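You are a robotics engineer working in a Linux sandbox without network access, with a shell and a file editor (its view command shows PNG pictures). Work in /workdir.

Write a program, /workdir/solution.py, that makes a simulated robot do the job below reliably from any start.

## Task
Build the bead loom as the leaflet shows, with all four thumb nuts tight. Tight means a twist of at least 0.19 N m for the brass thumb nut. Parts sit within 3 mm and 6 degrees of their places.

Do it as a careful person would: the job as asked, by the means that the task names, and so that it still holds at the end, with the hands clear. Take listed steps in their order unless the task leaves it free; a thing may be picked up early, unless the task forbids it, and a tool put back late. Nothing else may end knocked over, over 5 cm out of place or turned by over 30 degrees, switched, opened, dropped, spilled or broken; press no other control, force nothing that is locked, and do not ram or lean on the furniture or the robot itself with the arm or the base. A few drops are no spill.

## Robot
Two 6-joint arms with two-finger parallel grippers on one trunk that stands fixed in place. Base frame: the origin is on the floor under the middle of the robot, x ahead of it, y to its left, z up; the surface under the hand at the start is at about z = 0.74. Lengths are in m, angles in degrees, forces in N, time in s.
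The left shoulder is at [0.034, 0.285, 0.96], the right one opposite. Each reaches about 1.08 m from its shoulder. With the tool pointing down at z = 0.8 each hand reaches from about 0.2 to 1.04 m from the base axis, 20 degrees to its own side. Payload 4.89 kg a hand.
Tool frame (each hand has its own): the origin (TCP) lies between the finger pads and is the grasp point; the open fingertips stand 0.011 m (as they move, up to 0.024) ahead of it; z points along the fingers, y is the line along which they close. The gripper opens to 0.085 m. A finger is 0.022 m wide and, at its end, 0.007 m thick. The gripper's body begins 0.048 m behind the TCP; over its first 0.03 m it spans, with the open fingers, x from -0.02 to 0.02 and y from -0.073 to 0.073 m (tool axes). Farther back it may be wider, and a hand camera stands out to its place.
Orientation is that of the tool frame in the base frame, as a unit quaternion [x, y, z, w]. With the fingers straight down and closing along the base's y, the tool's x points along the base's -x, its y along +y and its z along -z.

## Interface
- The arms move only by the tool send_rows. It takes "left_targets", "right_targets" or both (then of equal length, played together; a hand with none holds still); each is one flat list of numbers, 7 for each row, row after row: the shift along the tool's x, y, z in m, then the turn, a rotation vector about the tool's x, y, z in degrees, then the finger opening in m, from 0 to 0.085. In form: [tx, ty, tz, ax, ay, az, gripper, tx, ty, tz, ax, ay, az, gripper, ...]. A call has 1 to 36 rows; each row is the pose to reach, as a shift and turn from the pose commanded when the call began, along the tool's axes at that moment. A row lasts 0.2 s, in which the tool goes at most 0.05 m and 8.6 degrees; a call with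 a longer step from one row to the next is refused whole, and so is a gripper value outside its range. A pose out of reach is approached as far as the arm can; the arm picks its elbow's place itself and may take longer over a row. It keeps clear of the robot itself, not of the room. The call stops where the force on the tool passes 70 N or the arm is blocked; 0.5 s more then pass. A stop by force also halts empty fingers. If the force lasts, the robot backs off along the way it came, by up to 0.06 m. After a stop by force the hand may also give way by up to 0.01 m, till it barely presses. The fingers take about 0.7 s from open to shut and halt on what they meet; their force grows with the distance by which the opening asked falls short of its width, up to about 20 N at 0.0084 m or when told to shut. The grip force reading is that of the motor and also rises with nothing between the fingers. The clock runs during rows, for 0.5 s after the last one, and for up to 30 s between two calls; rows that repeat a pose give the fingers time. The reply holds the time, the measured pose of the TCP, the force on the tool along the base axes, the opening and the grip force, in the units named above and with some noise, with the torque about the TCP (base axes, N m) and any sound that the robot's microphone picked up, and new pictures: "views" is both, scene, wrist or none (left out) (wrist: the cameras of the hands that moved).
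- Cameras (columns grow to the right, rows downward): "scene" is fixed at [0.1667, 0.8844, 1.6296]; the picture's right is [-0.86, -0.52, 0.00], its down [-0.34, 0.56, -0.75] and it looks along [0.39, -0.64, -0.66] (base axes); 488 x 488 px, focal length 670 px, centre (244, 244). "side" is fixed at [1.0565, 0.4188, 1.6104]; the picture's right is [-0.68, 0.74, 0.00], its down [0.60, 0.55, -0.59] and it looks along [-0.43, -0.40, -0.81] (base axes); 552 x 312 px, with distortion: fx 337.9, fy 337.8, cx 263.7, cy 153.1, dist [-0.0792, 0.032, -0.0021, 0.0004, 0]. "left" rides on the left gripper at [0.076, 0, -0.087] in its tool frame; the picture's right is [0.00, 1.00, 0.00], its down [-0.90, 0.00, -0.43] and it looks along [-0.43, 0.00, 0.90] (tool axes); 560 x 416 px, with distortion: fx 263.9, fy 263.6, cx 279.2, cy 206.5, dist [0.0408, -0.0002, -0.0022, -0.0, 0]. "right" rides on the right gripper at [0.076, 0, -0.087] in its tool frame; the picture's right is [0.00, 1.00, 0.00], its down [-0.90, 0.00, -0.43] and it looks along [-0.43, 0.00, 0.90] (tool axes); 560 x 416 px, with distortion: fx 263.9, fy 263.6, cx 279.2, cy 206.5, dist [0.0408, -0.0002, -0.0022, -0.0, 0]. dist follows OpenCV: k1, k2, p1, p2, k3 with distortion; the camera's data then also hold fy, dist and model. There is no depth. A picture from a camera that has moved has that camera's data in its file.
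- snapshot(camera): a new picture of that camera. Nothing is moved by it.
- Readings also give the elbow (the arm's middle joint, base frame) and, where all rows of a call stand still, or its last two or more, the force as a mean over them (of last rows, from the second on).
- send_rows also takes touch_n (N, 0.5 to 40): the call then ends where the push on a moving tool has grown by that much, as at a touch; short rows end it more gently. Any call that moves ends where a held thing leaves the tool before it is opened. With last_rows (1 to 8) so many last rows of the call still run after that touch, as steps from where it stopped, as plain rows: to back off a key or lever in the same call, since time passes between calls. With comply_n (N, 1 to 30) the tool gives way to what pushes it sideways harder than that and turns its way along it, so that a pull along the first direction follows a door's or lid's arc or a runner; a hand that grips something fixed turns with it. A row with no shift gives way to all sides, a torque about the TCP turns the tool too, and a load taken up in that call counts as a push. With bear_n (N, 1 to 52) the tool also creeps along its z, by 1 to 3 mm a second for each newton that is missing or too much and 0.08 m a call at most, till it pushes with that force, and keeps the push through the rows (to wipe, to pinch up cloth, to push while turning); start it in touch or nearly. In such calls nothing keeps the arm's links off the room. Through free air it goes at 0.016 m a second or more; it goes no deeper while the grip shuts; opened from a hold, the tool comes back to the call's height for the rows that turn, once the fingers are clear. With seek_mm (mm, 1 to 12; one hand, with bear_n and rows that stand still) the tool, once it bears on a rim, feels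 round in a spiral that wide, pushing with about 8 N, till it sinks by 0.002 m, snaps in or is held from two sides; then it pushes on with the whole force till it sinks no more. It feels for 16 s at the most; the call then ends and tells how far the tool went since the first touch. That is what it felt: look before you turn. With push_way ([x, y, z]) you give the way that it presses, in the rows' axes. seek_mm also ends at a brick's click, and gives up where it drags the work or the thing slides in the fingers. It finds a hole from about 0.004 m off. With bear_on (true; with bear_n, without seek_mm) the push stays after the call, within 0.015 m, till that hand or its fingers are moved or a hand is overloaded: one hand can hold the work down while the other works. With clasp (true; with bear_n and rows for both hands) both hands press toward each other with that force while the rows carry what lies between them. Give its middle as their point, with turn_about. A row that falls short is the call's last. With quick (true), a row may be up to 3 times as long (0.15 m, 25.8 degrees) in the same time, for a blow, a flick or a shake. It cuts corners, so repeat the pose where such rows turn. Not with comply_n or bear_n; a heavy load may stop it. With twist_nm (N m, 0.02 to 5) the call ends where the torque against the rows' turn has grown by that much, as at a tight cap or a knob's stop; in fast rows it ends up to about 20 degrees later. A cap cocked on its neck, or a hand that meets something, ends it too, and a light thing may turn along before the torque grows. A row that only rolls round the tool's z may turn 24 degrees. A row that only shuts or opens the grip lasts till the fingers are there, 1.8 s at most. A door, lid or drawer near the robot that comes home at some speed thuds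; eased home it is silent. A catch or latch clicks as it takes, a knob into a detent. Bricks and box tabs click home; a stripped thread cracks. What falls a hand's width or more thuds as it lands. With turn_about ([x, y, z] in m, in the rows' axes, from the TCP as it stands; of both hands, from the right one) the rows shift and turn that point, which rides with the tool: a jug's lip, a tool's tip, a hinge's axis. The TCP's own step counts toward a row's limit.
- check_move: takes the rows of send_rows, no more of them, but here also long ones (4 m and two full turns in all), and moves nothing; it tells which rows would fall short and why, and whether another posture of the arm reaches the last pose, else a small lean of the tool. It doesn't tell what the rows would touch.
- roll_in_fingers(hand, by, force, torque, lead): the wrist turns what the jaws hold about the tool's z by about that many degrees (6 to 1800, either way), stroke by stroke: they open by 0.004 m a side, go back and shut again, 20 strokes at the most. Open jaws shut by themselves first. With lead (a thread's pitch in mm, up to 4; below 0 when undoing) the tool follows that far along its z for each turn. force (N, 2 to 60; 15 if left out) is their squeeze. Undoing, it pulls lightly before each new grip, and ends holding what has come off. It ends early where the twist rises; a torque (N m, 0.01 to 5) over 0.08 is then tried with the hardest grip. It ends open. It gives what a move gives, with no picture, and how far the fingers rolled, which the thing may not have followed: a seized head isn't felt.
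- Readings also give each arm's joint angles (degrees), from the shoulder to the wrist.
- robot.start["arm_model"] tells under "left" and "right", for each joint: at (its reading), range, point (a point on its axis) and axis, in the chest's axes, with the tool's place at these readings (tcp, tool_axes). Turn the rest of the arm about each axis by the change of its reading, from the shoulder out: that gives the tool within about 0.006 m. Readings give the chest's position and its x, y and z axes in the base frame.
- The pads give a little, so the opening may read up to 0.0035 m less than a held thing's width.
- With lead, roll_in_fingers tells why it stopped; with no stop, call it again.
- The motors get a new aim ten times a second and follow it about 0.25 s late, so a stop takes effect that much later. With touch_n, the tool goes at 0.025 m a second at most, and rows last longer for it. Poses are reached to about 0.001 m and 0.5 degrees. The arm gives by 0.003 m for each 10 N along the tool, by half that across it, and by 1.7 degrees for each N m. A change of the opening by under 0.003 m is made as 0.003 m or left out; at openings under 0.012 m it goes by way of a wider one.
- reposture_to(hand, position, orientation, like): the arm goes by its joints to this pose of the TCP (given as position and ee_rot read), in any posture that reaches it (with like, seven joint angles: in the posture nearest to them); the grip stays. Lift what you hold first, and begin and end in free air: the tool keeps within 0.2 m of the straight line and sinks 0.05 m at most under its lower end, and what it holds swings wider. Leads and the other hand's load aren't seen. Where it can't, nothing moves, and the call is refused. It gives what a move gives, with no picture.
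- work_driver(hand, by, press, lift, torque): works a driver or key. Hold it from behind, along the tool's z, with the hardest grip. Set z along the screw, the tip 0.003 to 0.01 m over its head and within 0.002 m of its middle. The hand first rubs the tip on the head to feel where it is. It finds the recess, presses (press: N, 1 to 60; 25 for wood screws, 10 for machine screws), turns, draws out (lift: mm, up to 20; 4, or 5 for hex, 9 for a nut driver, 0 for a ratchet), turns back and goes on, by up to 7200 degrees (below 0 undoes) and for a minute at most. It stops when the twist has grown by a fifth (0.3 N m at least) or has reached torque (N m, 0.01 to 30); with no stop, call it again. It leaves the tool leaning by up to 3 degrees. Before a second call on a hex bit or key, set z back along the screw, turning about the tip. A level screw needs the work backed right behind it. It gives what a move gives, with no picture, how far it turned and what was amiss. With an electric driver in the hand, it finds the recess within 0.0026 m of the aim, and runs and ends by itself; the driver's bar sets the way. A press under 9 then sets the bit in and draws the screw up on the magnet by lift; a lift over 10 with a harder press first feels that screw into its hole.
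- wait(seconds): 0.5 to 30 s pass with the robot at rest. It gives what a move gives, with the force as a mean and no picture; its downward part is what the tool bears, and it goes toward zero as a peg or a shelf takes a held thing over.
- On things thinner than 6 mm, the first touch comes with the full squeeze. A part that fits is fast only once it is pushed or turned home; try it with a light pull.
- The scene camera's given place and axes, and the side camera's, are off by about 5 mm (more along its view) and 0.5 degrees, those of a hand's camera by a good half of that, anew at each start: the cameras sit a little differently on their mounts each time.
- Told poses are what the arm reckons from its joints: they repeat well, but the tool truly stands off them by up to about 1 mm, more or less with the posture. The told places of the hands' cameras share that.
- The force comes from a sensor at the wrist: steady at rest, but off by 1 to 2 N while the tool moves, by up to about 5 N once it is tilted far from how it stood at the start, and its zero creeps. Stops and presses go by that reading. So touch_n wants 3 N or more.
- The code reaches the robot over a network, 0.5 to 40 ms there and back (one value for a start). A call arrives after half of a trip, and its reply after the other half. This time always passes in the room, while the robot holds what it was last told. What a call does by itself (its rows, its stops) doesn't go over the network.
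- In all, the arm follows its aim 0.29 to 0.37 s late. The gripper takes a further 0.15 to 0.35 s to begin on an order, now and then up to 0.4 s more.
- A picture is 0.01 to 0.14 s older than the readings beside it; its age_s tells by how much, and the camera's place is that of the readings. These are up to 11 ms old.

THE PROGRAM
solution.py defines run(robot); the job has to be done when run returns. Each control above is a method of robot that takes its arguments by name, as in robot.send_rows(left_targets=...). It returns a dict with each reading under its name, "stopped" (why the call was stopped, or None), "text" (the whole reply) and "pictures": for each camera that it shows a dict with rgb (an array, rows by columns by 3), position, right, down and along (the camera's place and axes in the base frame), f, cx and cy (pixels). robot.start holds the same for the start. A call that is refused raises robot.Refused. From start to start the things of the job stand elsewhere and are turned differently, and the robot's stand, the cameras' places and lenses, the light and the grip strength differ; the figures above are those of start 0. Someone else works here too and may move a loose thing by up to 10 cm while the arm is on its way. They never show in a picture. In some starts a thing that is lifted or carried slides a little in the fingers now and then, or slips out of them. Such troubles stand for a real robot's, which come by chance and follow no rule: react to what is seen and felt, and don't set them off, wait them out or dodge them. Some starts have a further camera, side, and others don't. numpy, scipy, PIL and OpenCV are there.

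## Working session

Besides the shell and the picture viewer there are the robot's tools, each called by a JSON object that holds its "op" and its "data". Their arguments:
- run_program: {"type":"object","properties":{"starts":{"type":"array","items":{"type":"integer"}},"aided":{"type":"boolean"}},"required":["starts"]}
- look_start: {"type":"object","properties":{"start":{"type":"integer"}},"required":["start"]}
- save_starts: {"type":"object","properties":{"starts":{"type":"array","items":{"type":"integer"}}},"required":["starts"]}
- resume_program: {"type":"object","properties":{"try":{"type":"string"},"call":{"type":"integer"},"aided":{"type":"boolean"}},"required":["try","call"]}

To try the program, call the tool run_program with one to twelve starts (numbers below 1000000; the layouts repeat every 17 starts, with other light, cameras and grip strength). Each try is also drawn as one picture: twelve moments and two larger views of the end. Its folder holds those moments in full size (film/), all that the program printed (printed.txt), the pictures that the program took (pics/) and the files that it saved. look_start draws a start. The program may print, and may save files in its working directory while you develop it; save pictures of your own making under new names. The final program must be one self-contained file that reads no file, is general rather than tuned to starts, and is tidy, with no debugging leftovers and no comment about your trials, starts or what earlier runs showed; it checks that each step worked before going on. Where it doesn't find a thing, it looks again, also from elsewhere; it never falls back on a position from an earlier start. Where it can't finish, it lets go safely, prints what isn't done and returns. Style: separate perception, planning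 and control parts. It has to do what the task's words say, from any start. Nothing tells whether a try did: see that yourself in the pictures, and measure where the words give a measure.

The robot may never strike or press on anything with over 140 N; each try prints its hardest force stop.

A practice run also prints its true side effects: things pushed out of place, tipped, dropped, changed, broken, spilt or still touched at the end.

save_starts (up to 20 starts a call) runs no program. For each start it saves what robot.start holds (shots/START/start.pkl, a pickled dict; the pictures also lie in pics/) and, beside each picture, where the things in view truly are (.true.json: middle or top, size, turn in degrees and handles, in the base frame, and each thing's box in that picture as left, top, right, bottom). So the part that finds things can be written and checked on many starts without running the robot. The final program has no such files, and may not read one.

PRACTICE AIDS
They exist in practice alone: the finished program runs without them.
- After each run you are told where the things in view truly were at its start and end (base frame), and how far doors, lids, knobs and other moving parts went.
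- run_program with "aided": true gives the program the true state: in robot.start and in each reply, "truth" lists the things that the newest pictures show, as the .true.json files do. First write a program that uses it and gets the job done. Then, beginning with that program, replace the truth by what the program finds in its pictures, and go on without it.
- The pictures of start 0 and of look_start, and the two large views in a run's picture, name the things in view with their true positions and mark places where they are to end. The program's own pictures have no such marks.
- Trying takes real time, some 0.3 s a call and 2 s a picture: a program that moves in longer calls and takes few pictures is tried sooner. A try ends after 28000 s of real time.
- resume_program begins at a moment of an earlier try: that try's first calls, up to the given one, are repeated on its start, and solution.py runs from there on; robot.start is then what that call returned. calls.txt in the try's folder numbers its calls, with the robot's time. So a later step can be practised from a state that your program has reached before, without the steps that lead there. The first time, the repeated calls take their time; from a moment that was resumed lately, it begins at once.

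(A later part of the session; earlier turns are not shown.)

{"op": "run_program", "data": {"starts": [0,4,5,7,8,11,12,13,14,16], "aided": true}}

```text
start 0: the program ran to its end; ended at 2225 s after 856 calls; force stops 2, the hardest at 70 N; side effects: none; picture: runs/018_start0/film.png
truly, at the start (base frame, m): loom base middle [0.734, -0.026, 0.783], turned -95.0 degrees; loom cheek middle [0.616, 0.213, 0.769], turned -77.0 degrees; axle keeper middle [0.595, 0.305, 0.753], turned -77.0 degrees; loom cheek middle [0.672, 0.226, 0.769], turned -77.0 degrees; axle keeper middle [0.651, 0.318, 0.753], turned -77.0 degrees; loom cheek middle [0.729, 0.239, 0.769], turned -77.0 degrees; axle keeper middle [0.708, 0.331, 0.753], turned -77.0 degrees; loom cheek middle [0.785, 0.252, 0.769], turned -77.0 degrees; axle keeper middle [0.764, 0.344, 0.753], turned -77.0 degrees; warp roller middle [0.756, -0.24, 0.762], turned -88.0 degrees; spring bar middle [0.591, -0.448, 0.747], turned -125.0 degrees; warp roller middle [0.758, -0.328, 0.762], turned -88.0 degrees; spring bar middle [0.713, -0.464, 0.747], turned 68.0 degrees; bead dish middle [0.642, -0.349, 0.755], turned 180.0 degrees; brass thumb nut middle [0.616, -0.251, 0.753], turned 92.0 degrees; brass thumb nut middle [0.617, -0.296, 0.753], turned 92.0 degrees
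truly, at the end (base frame, m): loom base middle [0.734, -0.025, 0.783], turned -95.0 degrees; loom cheek middle [0.703, 0.082, 0.782], turned -95.0 degrees; axle keeper middle [0.703, 0.082, 0.807], turned -95.0 degrees; loom cheek middle [0.765, -0.133, 0.782], turned -95.0 degrees; axle keeper middle [0.782, 0.076, 0.807], turned -95.0 degrees; loom cheek middle [0.685, -0.127, 0.782], turned -95.0 degrees; axle keeper middle [0.765, -0.133, 0.807], turned -95.0 degrees; loom cheek middle [0.782, 0.076, 0.782], turned -95.0 degrees; axle keeper middle [0.685, -0.126, 0.807], turned -95.0 degrees; warp roller middle [0.724, -0.149, 0.796], turned -95.0 degrees; spring bar middle [0.74, 0.061, 0.796], turned -95.0 degrees; warp roller middle [0.744, 0.099, 0.796], turned -95.0 degrees; spring bar middle [0.727, -0.112, 0.796], turned 85.0 degrees; bead dish middle [0.734, -0.025, 0.768], turned -95.0 degrees; brass thumb nut middle [0.685, -0.127, 0.822], turned -117.0 degrees; brass thumb nut middle [0.702, 0.083, 0.822], turned -139.0 degrees
Trying again: the cheek slipped.
Trying again: the fingers did not close on the spring bar.
Trying again: the fingers did not close on the spring bar.
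Trying again: the keeper has moved.
Trying again: the keeper slipped.
Trying again: the nut slipped.
Trying again: the nut slipped.
Trying again: the nut slipped.

start 4: the program ran to its end; ended at 1991 s after 760 calls; force stops 0; side effects: none; picture: runs/018_start4/film.png
truly, at the start (base frame, m): loom base middle [0.798, 0.003, 0.783], turned -95.0 degrees; loom cheek middle [0.69, 0.241, 0.769], turned -90.0 degrees; axle keeper middle [0.691, 0.335, 0.753], turned -90.0 degrees; loom cheek middle [0.748, 0.241, 0.769], turned -90.0 degrees; axle keeper middle [0.749, 0.335, 0.753], turned -90.0 degrees; loom cheek middle [0.806, 0.241, 0.769], turned -90.0 degrees; axle keeper middle [0.807, 0.335, 0.753], turned -90.0 degrees; loom cheek middle [0.864, 0.241, 0.769], turned -90.0 degrees; axle keeper middle [0.865, 0.335, 0.753], turned -90.0 degrees; warp roller middle [0.827, -0.244, 0.762], turned -90.0 degrees; spring bar middle [0.827, -0.288, 0.762], turned -90.0 degrees; warp roller middle [0.827, -0.332, 0.762], turned -90.0 degrees; spring bar middle [0.81, -0.398, 0.757], turned 19.0 degrees; bead dish middle [0.711, -0.371, 0.755], turned 0.0 degrees; brass thumb nut middle [0.682, -0.479, 0.747], turned -157.0 degrees; brass thumb nut middle [0.687, -0.296, 0.753], turned 90.0 degrees
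truly, at the end (base frame, m): loom base middle [0.798, 0.004, 0.783], turned -95.0 degrees; loom cheek middle [0.767, 0.112, 0.782], turned -95.0 degrees; axle keeper middle [0.767, 0.111, 0.807], turned -95.0 degrees; loom cheek middle [0.828, -0.104, 0.782], turned -95.0 degrees; axle keeper middle [0.749, -0.098, 0.807], turned -95.0 degrees; loom cheek middle [0.749, -0.098, 0.782], turned -95.0 degrees; axle keeper middle [0.829, -0.104, 0.807], turned -95.0 degrees; loom cheek middle [0.847, 0.105, 0.782], turned -95.0 degrees; axle keeper middle [0.847, 0.105, 0.807], turned -95.0 degrees; warp roller middle [0.808, 0.127, 0.796], turned -96.0 degrees; spring bar middle [0.791, -0.082, 0.796], turned -95.0 degrees; warp roller middle [0.787, -0.12, 0.796], turned -95.0 degrees; spring bar middle [0.806, 0.089, 0.796], turned 84.0 degrees; bead dish middle [0.798, 0.004, 0.768], turned 85.0 degrees; brass thumb nut middle [0.847, 0.105, 0.822], turned -54.0 degrees; brass thumb nut middle [0.749, -0.097, 0.822], turned -138.0 degrees
Trying again: the cheek slipped.
Trying again: the fingers did not close on the spring bar.
Trying again: the roller slipped.
Trying again: the roller slipped.
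Trying again: the nut slipped.

start 5: the program ran to its end; ended at 2349 s after 862 calls; force stops 0; side effects: none; picture: runs/018_start5/film.png
truly, at the start (base frame, m): loom base middle [0.705, 0.018, 0.783], turned -96.0 degrees; loom cheek middle [0.577, 0.299, 0.769], turned -90.0 degrees; axle keeper middle [0.577, 0.393, 0.753], turned -90.0 degrees; loom cheek middle [0.635, 0.299, 0.769], turned -90.0 degrees; axle keeper middle [0.635, 0.393, 0.753], turned -90.0 degrees; loom cheek middle [0.693, 0.298, 0.769], turned -90.0 degrees; axle keeper middle [0.693, 0.392, 0.753], turned -90.0 degrees; loom cheek middle [0.751, 0.298, 0.769], turned -90.0 degrees; axle keeper middle [0.751, 0.392, 0.753], turned -90.0 degrees; warp roller middle [0.76, -0.198, 0.762], turned -90.0 degrees; spring bar middle [0.76, -0.242, 0.762], turned -90.0 degrees; warp roller middle [0.76, -0.286, 0.762], turned -90.0 degrees; spring bar middle [0.76, -0.33, 0.762], turned -90.0 degrees; bead dish middle [0.665, -0.308, 0.755], turned -88.0 degrees; brass thumb nut middle [0.667, -0.247, 0.753], turned 93.0 degrees; brass thumb nut middle [0.645, -0.387, 0.749], turned 30.0 degrees
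truly, at the end (base frame, m): loom base middle [0.705, 0.018, 0.783], turned -97.0 degrees; loom cheek middle [0.757, 0.118, 0.782], turned -97.0 degrees; axle keeper middle [0.677, 0.127, 0.807], turned -97.0 degrees; loom cheek middle [0.678, 0.127, 0.782], turned -97.0 degrees; axle keeper middle [0.653, -0.081, 0.807], turned -97.0 degrees; loom cheek middle [0.653, -0.081, 0.782], turned -97.0 degrees; axle keeper middle [0.757, 0.118, 0.807], turned -97.0 degrees; loom cheek middle [0.732, -0.091, 0.782], turned -97.0 degrees; axle keeper middle [0.732, -0.091, 0.807], turned -97.0 degrees; warp roller middle [0.719, 0.142, 0.796], turned -97.0 degrees; spring bar middle [0.695, -0.068, 0.796], turned 83.0 degrees; warp roller middle [0.69, -0.105, 0.796], turned -97.0 degrees; spring bar middle [0.715, 0.103, 0.796], turned -96.0 degrees; bead dish middle [0.706, 0.019, 0.768], turned 83.0 degrees; brass thumb nut middle [0.732, -0.091, 0.822], turned -138.0 degrees; brass thumb nut middle [0.678, 0.127, 0.822], turned -117.0 degrees
Trying again: tumbled.
Trying again: the cheek slipped.
Trying again: the spring bar slipped.
Trying again: the spring bar slipped.
Trying again: the spring bar slipped.
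Trying again: the spring bar slipped.
Trying again: the roller slipped.
Trying again: the nut has moved.

start 7: the program ran to its end; ended at 2149 s after 791 calls; force stops 0; side effects: none; picture: runs/018_start7/film.png
truly, at the start (base frame, m): loom base middle [0.757, -0.059, 0.783], turned -79.0 degrees; loom cheek middle [0.637, 0.197, 0.769], turned -92.0 degrees; axle keeper middle [0.64, 0.29, 0.753], turned -92.0 degrees; loom cheek middle [0.695, 0.195, 0.769], turned -92.0 degrees; axle keeper middle [0.698, 0.289, 0.753], turned -92.0 degrees; loom cheek middle [0.753, 0.193, 0.769], turned -92.0 degrees; axle keeper middle [0.756, 0.287, 0.753], turned -92.0 degrees; loom cheek middle [0.811, 0.191, 0.769], turned -92.0 degrees; axle keeper middle [0.814, 0.285, 0.753], turned -92.0 degrees; warp roller middle [0.771, -0.294, 0.759], turned 126.0 degrees; spring bar middle [0.753, -0.345, 0.762], turned -92.0 degrees; warp roller middle [0.751, -0.389, 0.762], turned -92.0 degrees; spring bar middle [0.787, -0.51, 0.747], turned 108.0 degrees; bead dish middle [0.634, -0.424, 0.755], turned -2.0 degrees; brass thumb nut middle [0.615, -0.303, 0.753], turned 88.0 degrees; brass thumb nut middle [0.625, -0.485, 0.748], turned -151.0 degrees
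truly, at the end (base frame, m): loom base middle [0.759, -0.062, 0.783], turned -79.0 degrees; loom cheek middle [0.7, 0.034, 0.782], turned -79.0 degrees; axle keeper middle [0.818, -0.157, 0.807], turned -79.0 degrees; loom cheek middle [0.818, -0.157, 0.782], turned -79.0 degrees; axle keeper middle [0.701, 0.034, 0.807], turned -79.0 degrees; loom cheek middle [0.739, -0.172, 0.782], turned -79.0 degrees; axle keeper middle [0.74, -0.172, 0.807], turned -79.0 degrees; loom cheek middle [0.779, 0.049, 0.782], turned -79.0 degrees; axle keeper middle [0.778, 0.049, 0.807], turned -79.0 degrees; warp roller middle [0.783, -0.183, 0.796], turned 101.0 degrees; spring bar middle [0.776, -0.146, 0.796], turned -79.0 degrees; warp roller middle [0.736, 0.061, 0.796], turned -79.0 degrees; spring bar middle [0.742, 0.023, 0.796], turned 101.0 degrees; bead dish middle [0.759, -0.062, 0.768], turned -80.0 degrees; brass thumb nut middle [0.74, -0.172, 0.822], turned -151.0 degrees; brass thumb nut middle [0.7, 0.034, 0.822], turned -105.0 degrees
Trying again: the cheek slipped.
Trying again: the cheek slipped.
Trying again: the cheek slipped.
Trying again: the left hand did not arrive.
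Trying again: the left hand did not arrive.
Trying again: the left hand did not arrive.
Trying again: the left hand did not arrive.
Trying again: the left hand did not arrive.
Trying again: the dish slipped.
Trying again: the spring bar slipped.
Trying again: the nut slipped.

start 8: the program ran to its end; ended at 2303 s after 875 calls; force stops 0; side effects: none; picture: runs/018_start8/film.png
truly, at the start (base frame, m): loom base middle [0.768, -0.115, 0.783], turned -73.0 degrees; loom cheek middle [0.617, 0.153, 0.769], turned -96.0 degrees; axle keeper middle [0.628, 0.246, 0.753], turned -96.0 degrees; loom cheek middle [0.675, 0.147, 0.769], turned -96.0 degrees; axle keeper middle [0.685, 0.24, 0.753], turned -96.0 degrees; loom cheek middle [0.732, 0.14, 0.769], turned -96.0 degrees; axle keeper middle [0.743, 0.234, 0.753], turned -96.0 degrees; loom cheek middle [0.79, 0.134, 0.769], turned -96.0 degrees; axle keeper middle [0.8, 0.227, 0.753], turned -96.0 degrees; warp roller middle [0.754, -0.334, 0.762], turned -85.0 degrees; spring bar middle [0.758, -0.378, 0.762], turned -85.0 degrees; warp roller middle [0.762, -0.422, 0.762], turned -85.0 degrees; spring bar middle [0.766, -0.466, 0.762], turned -85.0 degrees; bead dish middle [0.628, -0.463, 0.755], turned 102.0 degrees; brass thumb nut middle [0.616, -0.354, 0.753], turned 95.0 degrees; brass thumb nut middle [0.62, -0.398, 0.753], turned 95.0 degrees
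truly, at the end (base frame, m): loom base middle [0.769, -0.116, 0.783], turned -74.0 degrees; loom cheek middle [0.701, -0.026, 0.782], turned -74.0 degrees; axle keeper middle [0.837, -0.206, 0.807], turned -73.0 degrees; loom cheek middle [0.76, -0.228, 0.782], turned -73.0 degrees; axle keeper middle [0.701, -0.026, 0.807], turned -73.0 degrees; loom cheek middle [0.837, -0.206, 0.782], turned -74.0 degrees; axle keeper middle [0.76, -0.228, 0.807], turned -74.0 degrees; loom cheek middle [0.778, -0.004, 0.782], turned -74.0 degrees; axle keeper middle [0.777, -0.003, 0.807], turned -74.0 degrees; warp roller middle [0.803, -0.235, 0.796], turned -74.0 degrees; spring bar middle [0.794, -0.198, 0.796], turned -74.0 degrees; warp roller middle [0.734, 0.004, 0.796], turned 106.0 degrees; spring bar middle [0.745, -0.033, 0.796], turned -74.0 degrees; bead dish middle [0.769, -0.117, 0.768], turned 106.0 degrees; brass thumb nut middle [0.778, -0.004, 0.822], turned -113.0 degrees; brass thumb nut middle [0.701, -0.026, 0.822], turned -140.0 degrees
Trying again: the cheek slipped.
Trying again: the dish has moved.
Trying again: the dish does not go into its place.
Trying again: the dish slipped.
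Trying again: the spring bar slipped.
Trying again: the roller slipped.
Trying again: the roller slipped.
Trying again: the keeper slipped.
Trying again: the nut slipped.

start 11: the program ran to its end; ended at 2086 s after 840 calls; force stops 0; side effects: none; picture: runs/018_start11/film.png
truly, at the start (base frame, m): loom base middle [0.668, -0.016, 0.783], turned -97.0 degrees; loom cheek middle [0.524, 0.244, 0.769], turned -92.0 degrees; axle keeper middle [0.527, 0.338, 0.753], turned -92.0 degrees; loom cheek middle [0.582, 0.243, 0.769], turned -92.0 degrees; axle keeper middle [0.585, 0.336, 0.753], turned -92.0 degrees; loom cheek middle [0.64, 0.241, 0.769], turned -92.0 degrees; axle keeper middle [0.643, 0.334, 0.753], turned -92.0 degrees; loom cheek middle [0.698, 0.239, 0.769], turned -92.0 degrees; axle keeper middle [0.701, 0.333, 0.753], turned -92.0 degrees; warp roller middle [0.71, -0.248, 0.762], turned -90.0 degrees; spring bar middle [0.71, -0.292, 0.762], turned -90.0 degrees; warp roller middle [0.758, -0.359, 0.76], turned 90.0 degrees; spring bar middle [0.698, -0.454, 0.75], turned -58.0 degrees; bead dish middle [0.594, -0.375, 0.755], turned 0.0 degrees; brass thumb nut middle [0.57, -0.255, 0.753], turned 90.0 degrees; brass thumb nut middle [0.57, -0.3, 0.753], turned 90.0 degrees
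truly, at the end (base frame, m): loom base middle [0.668, -0.016, 0.783], turned -97.0 degrees; loom cheek middle [0.721, 0.082, 0.782], turned -97.0 degrees; axle keeper middle [0.72, 0.083, 0.807], turned -97.0 degrees; loom cheek middle [0.615, -0.116, 0.782], turned -97.0 degrees; axle keeper middle [0.615, -0.115, 0.807], turned -97.0 degrees; loom cheek middle [0.694, -0.126, 0.782], turned -98.0 degrees; axle keeper middle [0.694, -0.126, 0.807], turned -97.0 degrees; loom cheek middle [0.641, 0.092, 0.782], turned -97.0 degrees; axle keeper middle [0.641, 0.092, 0.807], turned -97.0 degrees; warp roller middle [0.653, -0.14, 0.796], turned -98.0 degrees; spring bar middle [0.657, -0.102, 0.796], turned -98.0 degrees; warp roller middle [0.683, 0.106, 0.796], turned -97.0 degrees; spring bar middle [0.679, 0.069, 0.796], turned -98.0 degrees; bead dish middle [0.668, -0.016, 0.768], turned 83.0 degrees; brass thumb nut middle [0.615, -0.116, 0.822], turned -105.0 degrees; brass thumb nut middle [0.641, 0.093, 0.822], turned -140.0 degrees
Trying again: the cheek slipped.
Trying again: the cheek slipped.
Trying again: the dish has moved.
Trying again: the dish slipped.
Trying again: the fingers did not close on the spring bar.
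Trying again: the spring bar slipped.
Trying again: the roller slipped.
Trying again: the roller slipped.
Trying again: the keeper slipped.

start 12: the program ran to its end; ended at 2074 s after 805 calls; force stops 0; side effects: none; picture: runs/018_start12/film.png
truly, at the start (base frame, m): loom base middle [0.777, 0.07, 0.783], turned -86.0 degrees; loom cheek middle [0.57, 0.35, 0.769], turned -97.0 degrees; axle keeper middle [0.581, 0.443, 0.753], turned -97.0 degrees; loom cheek middle [0.628, 0.343, 0.769], turned -97.0 degrees; axle keeper middle [0.639, 0.436, 0.753], turned -97.0 degrees; loom cheek middle [0.685, 0.336, 0.769], turned -97.0 degrees; axle keeper middle [0.697, 0.429, 0.753], turned -97.0 degrees; loom cheek middle [0.743, 0.329, 0.769], turned -97.0 degrees; axle keeper middle [0.754, 0.422, 0.753], turned -97.0 degrees; warp roller middle [0.765, -0.144, 0.762], turned -86.0 degrees; spring bar middle [0.828, -0.334, 0.747], turned 91.0 degrees; warp roller middle [0.771, -0.231, 0.762], turned -86.0 degrees; spring bar middle [0.78, -0.35, 0.753], turned -69.0 degrees; bead dish middle [0.658, -0.278, 0.755], turned 4.0 degrees; brass thumb nut middle [0.614, -0.134, 0.754], turned -36.0 degrees; brass thumb nut middle [0.754, -0.19, 0.753], turned -52.0 degrees
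truly, at the end (base frame, m): loom base middle [0.777, 0.069, 0.783], turned -86.0 degrees; loom cheek middle [0.73, 0.17, 0.782], turned -86.0 degrees; axle keeper middle [0.73, 0.17, 0.807], turned -86.0 degrees; loom cheek middle [0.824, -0.033, 0.782], turned -86.0 degrees; axle keeper middle [0.809, 0.176, 0.807], turned -86.0 degrees; loom cheek middle [0.81, 0.176, 0.782], turned -86.0 degrees; axle keeper middle [0.745, -0.04, 0.807], turned -87.0 degrees; loom cheek middle [0.745, -0.039, 0.782], turned -86.0 degrees; axle keeper middle [0.825, -0.033, 0.807], turned -86.0 degrees; warp roller middle [0.787, -0.055, 0.796], turned -86.0 degrees; spring bar middle [0.772, 0.154, 0.796], turned -86.0 degrees; warp roller middle [0.768, 0.192, 0.796], turned 94.0 degrees; spring bar middle [0.784, -0.017, 0.796], turned -86.0 degrees; bead dish middle [0.778, 0.068, 0.768], turned 94.0 degrees; brass thumb nut middle [0.81, 0.176, 0.822], turned 78.0 degrees; brass thumb nut middle [0.825, -0.033, 0.822], turned 71.0 degrees
Trying again: the cheek slipped.
Trying again: tumbled.
Trying again: the keeper slipped.
Trying again: the nut slipped.
Trying again: the nut slipped.
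Trying again: the nut slipped.
Trying again: the nut slipped.

start 13: the program ran to its end; ended at 3991 s after 1133 calls; force stops 0; side effects: none; picture: runs/018_start13/film.png
truly, at the start (base frame, m): loom base middle [0.821, -0.055, 0.783], turned -92.0 degrees; loom cheek middle [0.67, 0.2, 0.769], turned -90.0 degrees; axle keeper middle [0.67, 0.294, 0.753], turned -90.0 degrees; loom cheek middle [0.728, 0.2, 0.769], turned -90.0 degrees; axle keeper middle [0.728, 0.294, 0.753], turned -90.0 degrees; loom cheek middle [0.786, 0.2, 0.769], turned -90.0 degrees; axle keeper middle [0.786, 0.294, 0.753], turned -90.0 degrees; loom cheek middle [0.844, 0.2, 0.769], turned -90.0 degrees; axle keeper middle [0.844, 0.294, 0.753], turned -90.0 degrees; warp roller middle [0.813, -0.279, 0.762], turned -96.0 degrees; spring bar middle [0.808, -0.323, 0.762], turned -96.0 degrees; warp roller middle [0.803, -0.367, 0.762], turned -96.0 degrees; spring bar middle [0.799, -0.41, 0.762], turned -96.0 degrees; bead dish middle [0.684, -0.393, 0.755], turned -6.0 degrees; brass thumb nut middle [0.673, -0.271, 0.753], turned 84.0 degrees; brass thumb nut middle [0.662, -0.451, 0.749], turned -56.0 degrees
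truly, at the end (base frame, m): loom base middle [0.821, -0.055, 0.783], turned -93.0 degrees; loom cheek middle [0.856, -0.162, 0.782], turned -93.0 degrees; axle keeper middle [0.776, -0.159, 0.807], turned -92.0 degrees; loom cheek middle [0.786, 0.052, 0.782], turned -93.0 degrees; axle keeper middle [0.786, 0.052, 0.807], turned -95.0 degrees; loom cheek middle [0.776, -0.159, 0.782], turned -92.0 degrees; axle keeper middle [0.856, -0.162, 0.807], turned -93.0 degrees; loom cheek middle [0.866, 0.048, 0.782], turned -93.0 degrees; axle keeper middle [0.866, 0.048, 0.807], turned -93.0 degrees; warp roller middle [0.816, -0.179, 0.796], turned -92.0 degrees; spring bar middle [0.817, -0.141, 0.796], turned 88.0 degrees; warp roller middle [0.827, 0.068, 0.796], turned -92.0 degrees; spring bar middle [0.826, 0.031, 0.796], turned 88.0 degrees; bead dish middle [0.821, -0.056, 0.768], turned 88.0 degrees; brass thumb nut middle [0.856, -0.162, 0.822], turned -156.0 degrees; brass thumb nut middle [0.866, 0.048, 0.822], turned -67.0 degrees
Trying again: the cheek slipped.
Trying again: the nut slipped.
Trying again: the fingers did not close on the nut.
Trying again: the nut slipped.
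Trying again: the fingers did not close on the nut.
Trying again: the fingers did not close on the nut.
Trying again: the fingers did not close on the nut.
Trying again: the fingers did not close on the nut.
Trying again: the fingers did not close on the nut.
Trying again: the fingers did not close on the nut.
Trying again: the fingers did not close on the nut.
Trying again: the nut slipped.
Trying again: the nut slipped.
Trying again: the fingers did not close on the nut.
Trying again: the fingers did not close on the nut.
Trying again: there is no nut to take where one was seen.
Trying again: the fingers did not close on the nut.
Trying again: the fingers did not close on the nut.
Trying again: there is no nut to take where one was seen.
Trying again: there is no nut to take where one was seen.
Trying again: the fingers did not close on the nut.
Trying again: the fingers did not close on the nut.
Trying again: there is no nut to take where one was seen.
Trying again: there is no nut to take where one was seen.
Trying again: there is no nut to take where one was seen.
Trying again: the fingers did not close on the nut.
Trying again: there is no nut to take where one was seen.
Trying again: there is no nut to take where one was seen.
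Trying again: there is no nut to take where one was seen.
Trying again: there is no nut to take where one was seen.
Trying again: there is no nut to take where one was seen.

start 14: the program ran to its end; ended at 2453 s after 899 calls; force stops 0; side effects: none; picture: runs/018_start14/film.png
truly, at the start (base frame, m): loom base middle [0.57, -0.079, 0.783], turned -94.0 degrees; loom cheek middle [0.442, 0.177, 0.769], turned -95.0 degrees; axle keeper middle [0.451, 0.271, 0.753], turned -95.0 degrees; loom cheek middle [0.5, 0.172, 0.769], turned -95.0 degrees; axle keeper middle [0.508, 0.265, 0.753], turned -95.0 degrees; loom cheek middle [0.558, 0.166, 0.769], turned -95.0 degrees; axle keeper middle [0.566, 0.26, 0.753], turned -95.0 degrees; loom cheek middle [0.615, 0.161, 0.769], turned -95.0 degrees; axle keeper middle [0.624, 0.255, 0.753], turned -95.0 degrees; warp roller middle [0.61, -0.298, 0.762], turned -90.0 degrees; spring bar middle [0.61, -0.342, 0.762], turned -90.0 degrees; warp roller middle [0.61, -0.386, 0.762], turned -90.0 degrees; spring bar middle [0.587, -0.487, 0.756], turned 12.0 degrees; bead dish middle [0.494, -0.425, 0.755], turned 0.0 degrees; brass thumb nut middle [0.463, -0.278, 0.754], turned 24.0 degrees; brass thumb nut middle [0.464, -0.49, 0.747], turned 73.0 degrees
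truly, at the end (base frame, m): loom base middle [0.569, -0.08, 0.783], turned -94.0 degrees; loom cheek middle [0.537, 0.028, 0.782], turned -94.0 degrees; axle keeper middle [0.537, 0.028, 0.807], turned -94.0 degrees; loom cheek middle [0.617, 0.022, 0.782], turned -94.0 degrees; axle keeper middle [0.617, 0.022, 0.807], turned -94.0 degrees; loom cheek middle [0.522, -0.182, 0.782], turned -94.0 degrees; axle keeper middle [0.522, -0.182, 0.807], turned -94.0 degrees; loom cheek middle [0.602, -0.187, 0.782], turned -94.0 degrees; axle keeper middle [0.602, -0.187, 0.807], turned -94.0 degrees; warp roller middle [0.578, 0.044, 0.796], turned -94.0 degrees; spring bar middle [0.576, 0.007, 0.796], turned 86.0 degrees; warp roller middle [0.56, -0.203, 0.796], turned -94.0 degrees; spring bar middle [0.562, -0.165, 0.796], turned 86.0 degrees; bead dish middle [0.569, -0.079, 0.768], turned 86.0 degrees; brass thumb nut middle [0.537, 0.028, 0.822], turned 154.0 degrees; brass thumb nut middle [0.617, 0.022, 0.822], turned -75.0 degrees
Trying again: the cheek slipped.
Trying again: the fingers did not close on the spring bar.
Trying again: the spring bar slipped.
Trying again: there is no spring bar to take where one was seen.
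Trying again: the fingers did not close on the spring bar.
Trying again: the roller slipped.
Trying again: the roller slipped.
Trying again: the roller slipped.
Trying again: the keeper slipped.
Trying again: tumbled.

start 16: the program ran to its end; ended at 2182 s after 862 calls; force stops 0; side effects: none; picture: runs/018_start16/film.png
truly, at the start (base frame, m): loom base middle [0.557, -0.056, 0.783], turned -69.0 degrees; loom cheek middle [0.492, 0.185, 0.769], turned -86.0 degrees; axle keeper middle [0.486, 0.279, 0.753], turned -86.0 degrees; loom cheek middle [0.549, 0.189, 0.769], turned -86.0 degrees; axle keeper middle [0.544, 0.282, 0.753], turned -86.0 degrees; loom cheek middle [0.607, 0.192, 0.769], turned -86.0 degrees; axle keeper middle [0.602, 0.286, 0.753], turned -86.0 degrees; loom cheek middle [0.665, 0.196, 0.769], turned -86.0 degrees; axle keeper middle [0.659, 0.29, 0.753], turned -86.0 degrees; warp roller middle [0.61, -0.298, 0.762], turned -90.0 degrees; spring bar middle [0.61, -0.342, 0.762], turned -90.0 degrees; warp roller middle [0.61, -0.386, 0.762], turned -90.0 degrees; spring bar middle [0.61, -0.43, 0.762], turned -90.0 degrees; bead dish middle [0.494, -0.425, 0.755], turned 0.0 degrees; brass thumb nut middle [0.452, -0.342, 0.753], turned 18.0 degrees; brass thumb nut middle [0.643, -0.487, 0.748], turned -103.0 degrees
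truly, at the end (base frame, m): loom base middle [0.559, -0.058, 0.783], turned -69.0 degrees; loom cheek middle [0.559, 0.055, 0.782], turned -70.0 degrees; axle keeper middle [0.559, 0.055, 0.807], turned -69.0 degrees; loom cheek middle [0.558, -0.17, 0.782], turned -70.0 degrees; axle keeper middle [0.559, -0.17, 0.807], turned -70.0 degrees; loom cheek middle [0.633, -0.142, 0.782], turned -69.0 degrees; axle keeper middle [0.484, 0.027, 0.807], turned 110.0 degrees; loom cheek middle [0.484, 0.027, 0.782], turned -70.0 degrees; axle keeper middle [0.633, -0.142, 0.807], turned -69.0 degrees; warp roller middle [0.602, -0.174, 0.796], turned -69.0 degrees; spring bar middle [0.589, -0.138, 0.796], turned -70.0 degrees; warp roller middle [0.515, 0.059, 0.796], turned -69.0 degrees; spring bar middle [0.528, 0.023, 0.796], turned -70.0 degrees; bead dish middle [0.558, -0.058, 0.768], turned -70.0 degrees; brass thumb nut middle [0.559, 0.055, 0.822], turned 152.0 degrees; brass thumb nut middle [0.484, 0.026, 0.822], turned -73.0 degrees
Trying again: the cheek slipped.
Trying again: the cheek slipped.
Trying again: the cheek slipped.
Trying again: the fingers did not close on the spring bar.
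Trying again: the spring bar slipped.
Trying again: the spring bar slipped.
Trying again: the roller slipped.
Trying again: the keeper slipped.
```

```bash
cd /workdir && grep -H END runs/018_*/log.txt | grep -v FORCE | cut -c6-90; for s in 0 4 11 14 16 5 7 8 12 13; do grep -v '   \.' runs/018_start$s/log.txt | grep -A7 'FORCE END' | grep -E 'PLAN|stop|SETBACK|held|DROP' | head -12 | cut -c1-140 | sed "s/^/$s /"; done | grep -v 'seat cost' | head -50
```

```text
018_start0/log.txt:[ 2225 #856] END 17 real 3891s cpu 241s mem 400MB
018_start11/log.txt:[ 2086 #840] END 17 real 3831s cpu 256s mem 401MB
018_start12/log.txt:[ 2074 #805] END 17 real 3456s cpu 180s mem 401MB
018_start13/log.txt:[ 3991 #1133] END 16 real 5814s cpu 995s mem 400MB
018_start14/log.txt:[ 2453 #899] END 17 real 3993s cpu 357s mem 401MB
018_start16/log.txt:[ 2182 #862] END 17 real 4004s cpu 253s mem 401MB
018_start4/log.txt:[ 1991 #760] END 17 real 3375s cpu 215s mem 403MB
018_start5/log.txt:[ 2349 #862] END 17 real 3895s cpu 307s mem 401MB
018_start7/log.txt:[ 2149 #791] END 17 real 3759s cpu 237s mem 401MB
018_start8/log.txt:[ 2303 #875] END 17 real 3974s cpu 269s mem 401MB
0 [  619 #171] PLAN 5 spring bar right mat cost 14.3 lean 0 w 64 open 78 yaw 55 tilt 0->0 endlean 0 at [ 590.7 -447.3  745.5] truth-est [ 0.3 
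0 [  634 #176]  stop [-433.7  105.6   37.6] yaw 54.5 F [-0.2 -0.9  0.7] Tz 0.0 w 0.0  the force on the tool passed its limit at 70 N (t
0 [  638 #178] SETBACK the fingers did not close on the spring bar [ 590.9 -447.3  745.5]
0 [  724 #206] PLAN 6 spring bar right mat cost 14.3 lean 0 w 64 open 78 yaw 55 tilt 0->0 endlean 0 at [ 596.9 -449.9  745.5] truth-est [ 0.1 
0 [  741 #211]  stop [-434.8   99.5   37.8] yaw 54.7 F [ 0.2 -0.6  0.6] Tz 0.0 w 0.0  the force on the tool passed its limit at 70 N (t
0 [  744 #213] SETBACK the fingers did not close on the spring bar [ 597.  -449.8  745.5]
0 [  828 #241] PLAN 7 roller right mat cost 21.8 lean 0 w 64 open 78 yaw -88 tilt 0->0 endlean 0 at [ 755.8 -239.6  760.4] truth-est [ 0.2 -0.
0 [  845 #246]  held  [-0.2 -0.  -0. ] pitch 0.0 0.56->0.65 w 63.5 truth-est [ 0.1 -0.3  1.6] yaw -88.0 tilt 0
0 [  854 #249]  held SLID [-0.1 -0.   2.7] pitch 3.8 0.09->0.74 w 63.5 truth-est [-0.3 -1.1 -1.3] yaw 0.0 tilt 1
0 [  858 #250]  stop [-94.3 160.9  10.9] yaw 0.1 F [ 0.2 -0.7  0.1] Tz 0.02 w 63.5  the force on the tool changed by as much as was a
4 [  479 #153] PLAN 6 spring bar right mat cost 14.6 lean 0 w 64 open 78 yaw -22 tilt 7->0 endlean 0 at [ 810.6 -397.9  756.9] truth-est [-0.6
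4 [  503 #160] SETBACK the fingers did not close on the spring bar [ 810.7 -397.9  756.9]
4 [  612 #189] PLAN 7 roller right mat cost 20.5 lean 15 w 64 open 78 yaw 90 tilt 0->0 endlean 15 at [ 827.1 -331.8  761. ] truth-est [-0.1 -0
4 [  642 #194]  held  [-0.8 -0.1  0.7] pitch -10.6 0.36->0.45 w 63.6 truth-est [-0.2 -0.4  0.9] yaw -90.0 tilt 1
4 [  652 #197]  held  [ 0.   0.  -0.2] pitch -3.6 0.67->0.69 w 63.6 truth-est [-0.8 -1.2  1.6] yaw -180.0 tilt 1
4 [  656 #198]  stop [-121.3  163.2   11.1] yaw 0.1 F [ 0.5 -0.7  0.7] Tz 0.06 w 63.6  the force on the tool changed by as much as was a
4 [  798 #241] PLAN 8 roller right mat cost 14.4 lean 0 w 64 open 78 yaw -90 tilt 0->0 endlean 0 at [ 790.1 -199.6  750.1] truth-est [-0.1 -0.
4 [  817 #246]  held  [-0.  -0.1  0.1] pitch -1.2 0.53->0.53 w 63.6 truth-est [-0.  -0.3  0.9] yaw 90.0 tilt 108
4 [  827 #249]  held  [-0.1 -0.  -0. ] pitch -10.2 0.65->0.68 w 63.6 truth-est [-0.1 -0.2  1.1] yaw -180.0 tilt 108
4 [  830 #250]  stop [-122.6  163.6   10.7] yaw 0.1 F [ 0.6 -0.7  0.8] Tz 0.02 w 63.6  the force on the tool changed by as much as was a
11 [  607 #180] PLAN 5 spring bar right mat cost 14.7 lean 0 w 64 open 78 yaw -49 tilt 7->0 endlean 0 at [ 698.3 -454.5  749.5] truth-est [-0.3
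11 [  624 #185]  stop [-434.   -82.4   38. ] yaw -48.8 F [ 1.1 -0.5  0.3] Tz 0.02 w 0.0  the held thing left the tool; the commanded pose 
11 [  628 #187] SETBACK the fingers did not close on the spring bar [ 698.3 -454.5  749.6]
11 [  865 #257] PLAN 8 roller right mat cost 14.9 lean 0 w 64 open 78 yaw -90 tilt 7->0 endlean 0 at [ 758.4 -356.5  759.9] truth-est [-0.4  0.
11 [  882 #262]  held  [-0.2 -0.   0.2] pitch -1.2 0.63->0.66 w 63.7 truth-est [-0.3  0.6  0.1] yaw 89.0 tilt 13
11 [  884 #263] DROP roller row 13 of 19
11 [  889 #264] SETBACK the roller slipped [520.2  75.4 876.8]
14 [  498 #165] PLAN 5 spring bar right mat cost 15.1 lean 0 w 64 open 78 yaw 10 tilt 16->0 endlean 0 at [ 588.6 -488.8  756.1] truth-est [-1.6
14 [  518 #172] SETBACK the fingers did not close on the spring bar [ 588.6 -488.8  756.2]
14 [  958 #273] PLAN 7 roller right mat cost 20.3 lean -15 w 64 open 78 yaw 89 tilt 0->0 endlean 15 at [ 617.6 -299.9  761.5] truth-est [-0.6  
14 [  976 #278]  held  [-0.2  0.1 -0. ] pitch 0.1 0.49->0.56 w 63.5 truth-est [-0.9  0.9  0.5] yaw -90.0 tilt 23
14 [  981 #280] DROP roller row 4 of 10
14 [  985 #281] SETBACK the roller slipped [415.6 -45.6 837.8]
16 [  444 #135] PLAN 5 spring bar right mat cost 21.9 lean 0 w 64 open 78 yaw 90 tilt 0->0 endlean 0 at [ 610.3 -429.   760.8] truth-est [-0.3 
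16 [  475 #143] SETBACK the fingers did not close on the spring bar [ 610.2 -428.9  760.9]
5 [  523 #170] PLAN 5 spring bar right mat cost 22.1 lean 0 w 64 open 78 yaw 90 tilt 0->0 endlean 0 at [ 759.1 -243.   761. ] truth-est [0.9 1
5 [  547 #175]  held SLID [-6.8  0.2  6.9] pitch -2.7 0.30->0.53 w 63.2 truth-est [0.7 0.8 1. ] yaw -90.0 tilt 0
5 [  557 #178]  held  [0.  0.1 0.2] pitch 4.5 0.40->0.39 w 63.2 truth-est [-6.1  0.9  8.3] yaw -180.0 tilt 0
5 [  561 #179]  stop [102.2 151.    6.8] yaw 0.1 F [-0.5  0.7  1.1] Tz 0.01 w 63.2  the force on the tool changed by as much as was a
5 [ 1146 #330] PLAN 8 roller left mat cost 14.4 lean 0 w 64 open 78 yaw 90 tilt 0->0 endlean 0 at [564.9 136.1 750.1] truth-est [0.1 0.9 0.9] 
5 [ 1167 #336]  held SLID [-0.9  0.1  0.5] pitch -23.4 0.36->0.71 w 63.6 truth-est [0.5 0.8 0.9] yaw -90.0 tilt 11
5 [ 1177 #339]  held  [ 0.1 -0.  -0.1] pitch 1.6 0.72->0.71 w 63.6 truth-est [0.1 0.6 1.8] yaw -179.0 tilt 11
5 [ 1180 #340]  stop [101.6 150.9  10.9] yaw 0.3 F [ 0.   1.2 -0.7] Tz -0.01 w 63.6  the force on the tool changed by as much as was a
7 [  858 #246] PLAN 7 roller right mat cost 14.6 lean 0 w 64 open 78 yaw -63 tilt 5->0 endlean 0 at [ 770.6 -294.1  758.4] truth-est [0.4 0.1 
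7 [  874 #251]  held  [-0.1 -0.1  0.3] pitch 4.5 0.54->0.60 w 63.6 truth-est [-0.3  0.2  0.6] yaw 125.0 tilt 69
7 [  883 #254]  held  [-0.1 -0.1  0. ] pitch -3.7 0.66->0.68 w 63.6 truth-est [0.2 0.2 1.1] yaw 177.0 tilt 69
7 [  886 #255]  stop [-74.  165.7  11.7] yaw -0.2 F [-0.9 -0.7  2.3] Tz -0.04 w 63.6  the force on the tool changed by as much as was a
7 [  960 #282] PLAN 8 roller right mat cost 22.1 lean 0 w 64 open 78 yaw 88 tilt 0->0 endlean 0 at [ 751.2 -389.7  760.8] truth-est [-0.2  0.7
7 [  975 #287]  held  [-0.7 -0.1  0.4] pitch -7.9 0.52->0.71 w 63.6 truth-est [0.3 0.7 1.2] yaw -92.0 tilt 0
7 [  986 #290]  held  [ 0.  -0.  -0.3] pitch -0.0 0.67->0.74 w 63.6 truth-est [-0.1  0.3  1.5] yaw 180.0 tilt 0
```

```bash
cd /workdir && grep -v '   \.' runs/018_start7/log.txt | grep -B7 -A3 'did not arrive' | head -30 | cut -c1-175; echo; grep -v '   \.' runs/018_start8/log.txt | grep -A22 'dish has moved' | cut -c1-175
```

```text
[  378 #107] PLAN 2 in seat already
[  390 #110]  SEATED 2 True 0.86 [0.1 0.3 0.4] truth-est [ 0.4 -0.2  1.1] yaw -79.0 tilt 0
[  400 #113]  inspect [630.3 114.8] 120 missing [] 1s | cheek [630.4 114.9 753.4] tilt 90
[  400 #113] PLAN 3 cheek left mat cost 21.3 lean 30 w 64 open 78 yaw -5 tilt 90->0 endlean 60 at [630.4 114.9 753.4] truth-est [0.6 0.1 0.6] yaw -92.0 tilt 90
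[  410 #116]  hover True [ 0.   0.1 -0. ] 0.90
[  416 #118]  held  [-0.1 -0.   0.5] pitch 0.0 0.72->0.79 w 64.0 truth-est [ 0.5 -0.5  0.5] yaw -92.0 tilt 90
[  426 #121]  stop [155.2 163.5  53.6] yaw 0.2 F [-0.1  0.7  1.4] Tz -0.02 w 64.0  the force on the tool changed by as much as was a
[  426 #121] SETBACK the left hand did not arrive [581.6  60.1 794.1]
[  431 #123]  stop [154.9 163.7  53.3] yaw -0.3 F [-1.1  1.3  1.9] Tz 0.01 w 64.0  the force on the tool changed by as much as was a
[  431 #123] SETBACK the left hand did not arrive [581.5  59.5 793.7]
[  437 #125]  stop [154.6 163.2  45.2] yaw 0.4 F [-5.1 -0.1 -7.6] Tz -0.1 w 64.0  the force on the tool changed by as much as was a
[  437 #125] SETBACK the left hand did not arrive [581.9  59.7 786.1]
[  443 #127]  stop [155.4 163.9  51.8] yaw -0.2 F [ 0.6 -0.2 -1.6] Tz -0.11 w 64.0  the force on the tool changed by as much as was a
[  443 #127] SETBACK the left hand did not arrive [581.2  60.1 792.3]
[  449 #129]  stop [155.  163.8  50.8] yaw -0.1 F [-1.4  1.6  0.3] Tz 0.07 w 64.0  the force on the tool changed by as much as was a
[  449 #129] SETBACK the left hand did not arrive [581.4  59.7 791.3]
[  491 #144]  inspect [ 701.4 -371.5] 210 missing ['cheek'] 70s
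[  535 #148]  inspect [728.1 240.2] 210 missing ['cheek'] 4s
[  535 #148] survey [758.7 -61.  738.9] 101.0 bias [ 0.2 -1.  -2.3] trays 2 ends 780.0 725.0 missing ['cheek']

[  379 #116] SETBACK the dish has moved [ 629.  -461.7  755.1]
[  393 #121]  inspect [ 629.  -461.7] 210 missing [] 20s
[  420 #124]  inspect [ 659.4 -461. ] 120 missing [] 10s
[  420 #124] PLAN 4 dish right seat cost 1.8 lean 0 w 50 open 64 yaw -77 tilt 0->0 endlean 0 at [ 659.5 -461.2  754.9] truth-est [-0.5 -0.8  0.1] yaw 103.0 tilt 0
[  436 #128]  hover True [ 0. -0.  0.] 0.85
[  441 #130]  held  [-0.1 -0.1 -0.4] pitch 0.0 0.50->0.59 w 50.1 truth-est [-0.7 -0.8  0. ] yaw 103.0 tilt 0
[  450 #133]  held SLID [ 2.7 -0.9  3. ] pitch 2.1 0.15->0.60 w 50.1 truth-est [-1.2 -0.3 -7.5] yaw 107.0 tilt 1
[  450 #133]  track True 1 [ 0.4 -0.6  0. ] 0.03 0.86
[  454 #136]  held  [-0.2 -0.   0.3] pitch -0.3 0.57->0.58 w 50.1 truth-est [ 0.9 -3.  -4.5] yaw 107.0 tilt 1
[  458 #139]  held  [-0.2 -0.   0.3] pitch -0.2 0.55->0.58 w 50.1 truth-est [ 0.2 -3.4 -3.9] yaw 107.0 tilt 2
[  462 #142]  held  [-0.2 -0.   0.3] pitch -0.3 0.56->0.58 w 50.1 truth-est [ 0.6 -2.9 -4.6] yaw 107.0 tilt 1
[  465 #145]  held  [-0.2 -0.1  0.2] pitch -0.1 0.57->0.59 w 50.1 truth-est [ 1.3 -2.6 -4.4] yaw 107.0 tilt 1
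[  469 #148]  held  [-0.2 -0.   0.2] pitch -0.2 0.58->0.59 w 50.1 truth-est [ 0.7 -2.8 -4.1] yaw 107.0 tilt 1
[  473 #151]  held  [-0.2 -0.1  0.3] pitch -0.2 0.57->0.59 w 50.1 truth-est [ 1.4 -3.2 -3.6] yaw 107.0 tilt 1
[  476 #154]  held  [-0.2 -0.   0.3] pitch -0.2 0.57->0.58 w 50.1 truth-est [ 1.5 -2.8 -3.8] yaw 107.0 tilt 2
[  480 #157]  held  [-0.2 -0.   0.2] pitch -0.2 0.57->0.58 w 50.1 truth-est [ 1.1 -2.6 -4. ] yaw 107.0 tilt 1
[  484 #160]  held  [-0.2 -0.1  0.2] pitch -0.4 0.56->0.58 w 50.1 truth-est [ 1.1 -3.3 -4.6] yaw 107.0 tilt 2
[  487 #163]  held  [-0.1 -0.1  0. ] pitch 0.0 0.58->0.59 w 50.1 truth-est [ 0.8 -2.7 -4.5] yaw 107.0 tilt 1
[  491 #166]  held  [-0.2 -0.   0.2] pitch -0.1 0.58->0.59 w 50.1 truth-est [ 0.5 -3.2 -4.1] yaw 106.0 tilt 1
[  495 #169]  held  [-0.1 -0.1  0. ] pitch 0.3 0.57->0.58 w 50.1 truth-est [ 1.3 -2.5 -4.9] yaw 107.0 tilt 2
[  498 #172] SETBACK the dish does not go into its place [ 769.2 -115.2  767.4]
[  506 #174]  held SLID [-2.9  1.   4.8] pitch -2.0 0.37->0.70 w 50.1 truth-est [ 2.3  0.6 -4.6] yaw 180.0 tilt 1
[  510 #175]  stop [ -5.8 152.    9.3] yaw -0.1 F [0.6 0.2 0.2] Tz 0.02 w 50.1  the force on the tool changed by as much as was a
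```

```bash
cd /workdir && grep -v '   \.' runs/018_start13/log.txt | grep -E 'PLAN|DROP|SETBACK|SEATED|stop' | sed -n '/PLAN 13/,$p' | head -50 | cut -c1-135
```

```text
[ 1026 #333] PLAN 13 nut right seat cost 0.8 lean 0 w 24 open 38 yaw 5 tilt 0->0 endlean 0 at [ 673.  -270.9  752.5] truth-est [ 0.  -0
[ 1199 #420]  SEATED 13 True 0.70 [0.1 0.2 0.9] truth-est [-0.4  0.5  0.5] yaw -156.0 tilt 0
[ 1210 #423] PLAN 14 nut right seat cost 0.8 lean 0 w 24 open 38 yaw 4 tilt 0->0 endlean 0 at [ 712.9 -320.5  752.5] truth-est [ -50.9 
[ 1386 #510]  SEATED 14 True 0.75 [0.1 0.2 0.7] truth-est [79.5 -2.8  0.5] yaw -156.0 tilt 0
[ 1398 #513] PLAN 15 nut right mat cost 16.2 lean 30 w 24 open 38 yaw -95 tilt 40->0 endlean 30 at [ 853.3 -471.9  748.9] truth-est [-1
[ 1444 #522]  stop [-114.5  130.7    7.7] yaw -0.2 F [ 1.1  1.9 -0.8] Tz -0.13 w 23.2  the force on the tool changed by as much as was 
[ 1463 #528] PLAN 15 nut left seat cost 1.6 lean 0 w 24 open 38 yaw 6 tilt 0->0 endlean 0 at [ 685.8 -165.3  746.5] truth-est [170.2   
[ 1481 #534] DROP nut row 11 of 17
[ 1485 #535] SETBACK the nut slipped [842.6  18.6 871.3]
[ 1545 #547] PLAN 15 nut right mat cost 25.5 lean -60 w 24 open 28 yaw -63 tilt 180->90 endlean 30 at [811.7  16.2 769.5] truth-est [  
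[ 1562 #551]  stop [56.8  4.1 75.3] yaw -62.7 F [ 2.4 -3.2 -2.7] Tz 0.29 w 28.1  the force on the tool changed by as much as was a
[ 1565 #553] SETBACK the fingers did not close on the nut [811.7  16.3 769.5]
[ 1606 #563] PLAN 15 nut right mat cost 16.1 lean 15 w 24 open 38 yaw -87 tilt 41->0 endlean 15 at [ 662.1 -451.5  748.8] truth-est [-0
[ 1626 #570] DROP nut row 2 of 8
[ 1628 #571] SETBACK the nut slipped [ 652.6 -165.   846.5]
[ 1663 #581] PLAN 15 nut right mat cost 28.6 lean -60 w 24 open 28 yaw -75 tilt 180->90 endlean 30 at [811.8  16.2 769.5] truth-est [  
[ 1682 #585]  stop [54.   6.5 67.3] yaw -75.1 F [ 2.3 -1.7 -3.6] Tz 0.29 w 28.3  the force on the tool changed by as much as was a
[ 1685 #587] SETBACK the fingers did not close on the nut [811.8  16.3 769.5]
[ 1783 #616] PLAN 15 nut right mat cost 31.0 lean -60 w 24 open 28 yaw -64 tilt 180->90 endlean 30 at [811.7  16.5 769.6] truth-est [  
[ 1799 #620]  stop [56.8  3.8 74.3] yaw -64.4 F [ 1.1 -3.8 -3.2] Tz 0.13 w 28.8  the force on the tool changed by as much as was a
[ 1802 #622] SETBACK the fingers did not close on the nut [811.7  16.6 769.6]
[ 1845 #632] PLAN 15 nut right mat cost 31.4 lean 30 w 24 open 28 yaw 107 tilt 180->90 endlean 60 at [811.7  16.3 769.6] truth-est [  4
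[ 1863 #637]  stop [60.2  8.3 90. ] yaw 106.9 F [ 1.  -1.  -0.9] Tz 0.1 w 28.3  the force on the tool changed by as much as was a
[ 1866 #639] SETBACK the fingers did not close on the nut [811.6  16.2 769.6]
[ 1909 #649] PLAN 15 nut right mat cost 32.1 lean -60 w 24 open 28 yaw -74 tilt 180->90 endlean 30 at [811.5  16.2 769.6] truth-est [  
[ 1926 #653]  stop [53.  6. 66.] yaw -74.1 F [ 1.5 -3.7 -3.6] Tz 0.22 w 28.1  the force on the tool changed by as much as was a
[ 1929 #655] SETBACK the fingers did not close on the nut [811.5  16.2 769.6]
[ 1973 #665] PLAN 15 nut right mat cost 36.8 lean 30 w 24 open 38 yaw 106 tilt 180->90 endlean 60 at [811.8  16.4 769.6] truth-est [  4
[ 1993 #670]  stop [60.3  8.7 78.8] yaw 105.8 F [ 0.8 -1.  -1.6] Tz 0.08 w 38.4  the force on the tool changed by as much as was a
[ 1996 #672] SETBACK the fingers did not close on the nut [811.6  16.4 769.6]
[ 2038 #682] PLAN 15 nut right mat cost 43.1 lean -60 w 24 open 28 yaw -68 tilt 180->90 endlean 30 at [811.7  16.5 769.6] truth-est [  
[ 2058 #686]  stop [56.2  5.3 72. ] yaw -68.4 F [ 1.5 -3.8 -3.1] Tz 0.2 w 28.1  the force on the tool changed by as much as was a
[ 2061 #688] SETBACK the fingers did not close on the nut [811.7  16.6 769.6]
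[ 2162 #717] PLAN 15 nut right mat cost 37.1 lean -60 w 24 open 38 yaw -78 tilt 180->90 endlean 30 at [811.5  16.4 769.5] truth-est [  
[ 2182 #721]  stop [53.   7.1 64.7] yaw -78.1 F [ 1.6 -3.9 -3. ] Tz 0.26 w 37.5  the force on the tool changed by as much as was a
[ 2185 #723] SETBACK the fingers did not close on the nut [811.6  16.4 769.5]
[ 2239 #733] PLAN 15 nut right mat cost 46.9 lean 30 w 24 open 38 yaw -2 tilt 180->90 endlean 60 at [ 659.7 -137.5  746.5] truth-est [-
[ 2271 #742]  stop [-118.3  190.9   13.6] yaw -45.2 F [ 1.7 -2.5 -2.7] Tz -0.03 w 23.2  the force on the tool changed by as much as was
[ 2303 #749] PLAN 15 nut right mat cost 21.4 lean 30 w 24 open 38 yaw -45 tilt 90->0 endlean 60 at [ 624.7 -165.2  751.6] truth-est [0.
[ 2334 #758]  stop [-117.5  191.1    6.8] yaw -45.1 F [ 1.7 -2.6 -2. ] Tz -0.02 w 23.2  the force on the tool changed by as much as was
[ 2367 #764] PLAN 15 nut left seat cost 1.6 lean 0 w 24 open 38 yaw 6 tilt 0->0 endlean 0 at [ 624.9 -164.8  746.5] truth-est [0.1 0.8 
[ 2386 #770] DROP nut row 3 of 9
[ 2388 #771] SETBACK the nut slipped [705.2 -94.1 870.7]
[ 2439 #784] PLAN 15 nut left seat cost 1.6 lean 0 w 24 open 38 yaw -5 tilt 0->0 endlean 0 at [ 654.7 -140.8  746.5] truth-est [-0.7  0
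[ 2461 #791] DROP nut row 0 of 6
[ 2464 #792] SETBACK the nut slipped [864.9  47.3 866.6]
[ 2542 #817] PLAN 15 in seat already
[ 2696 #895]  SEATED 15 True 0.70 [0.2 0.2 1.3] truth-est [0.1 0.5 0.5] yaw -67.0 tilt 0
[ 2724 #899] PLAN 16 nut right mat cost 45.1 lean -60 w 24 open 28 yaw -67 tilt 180->90 endlean 30 at [812.   16.5 769.5] truth-est [54
[ 2748 #903]  stop [55.6  5.4 73.5] yaw -66.5 F [ 2.  -5.  -1.8] Tz 0.17 w 28.3  the force on the tool changed by as much as was a
```

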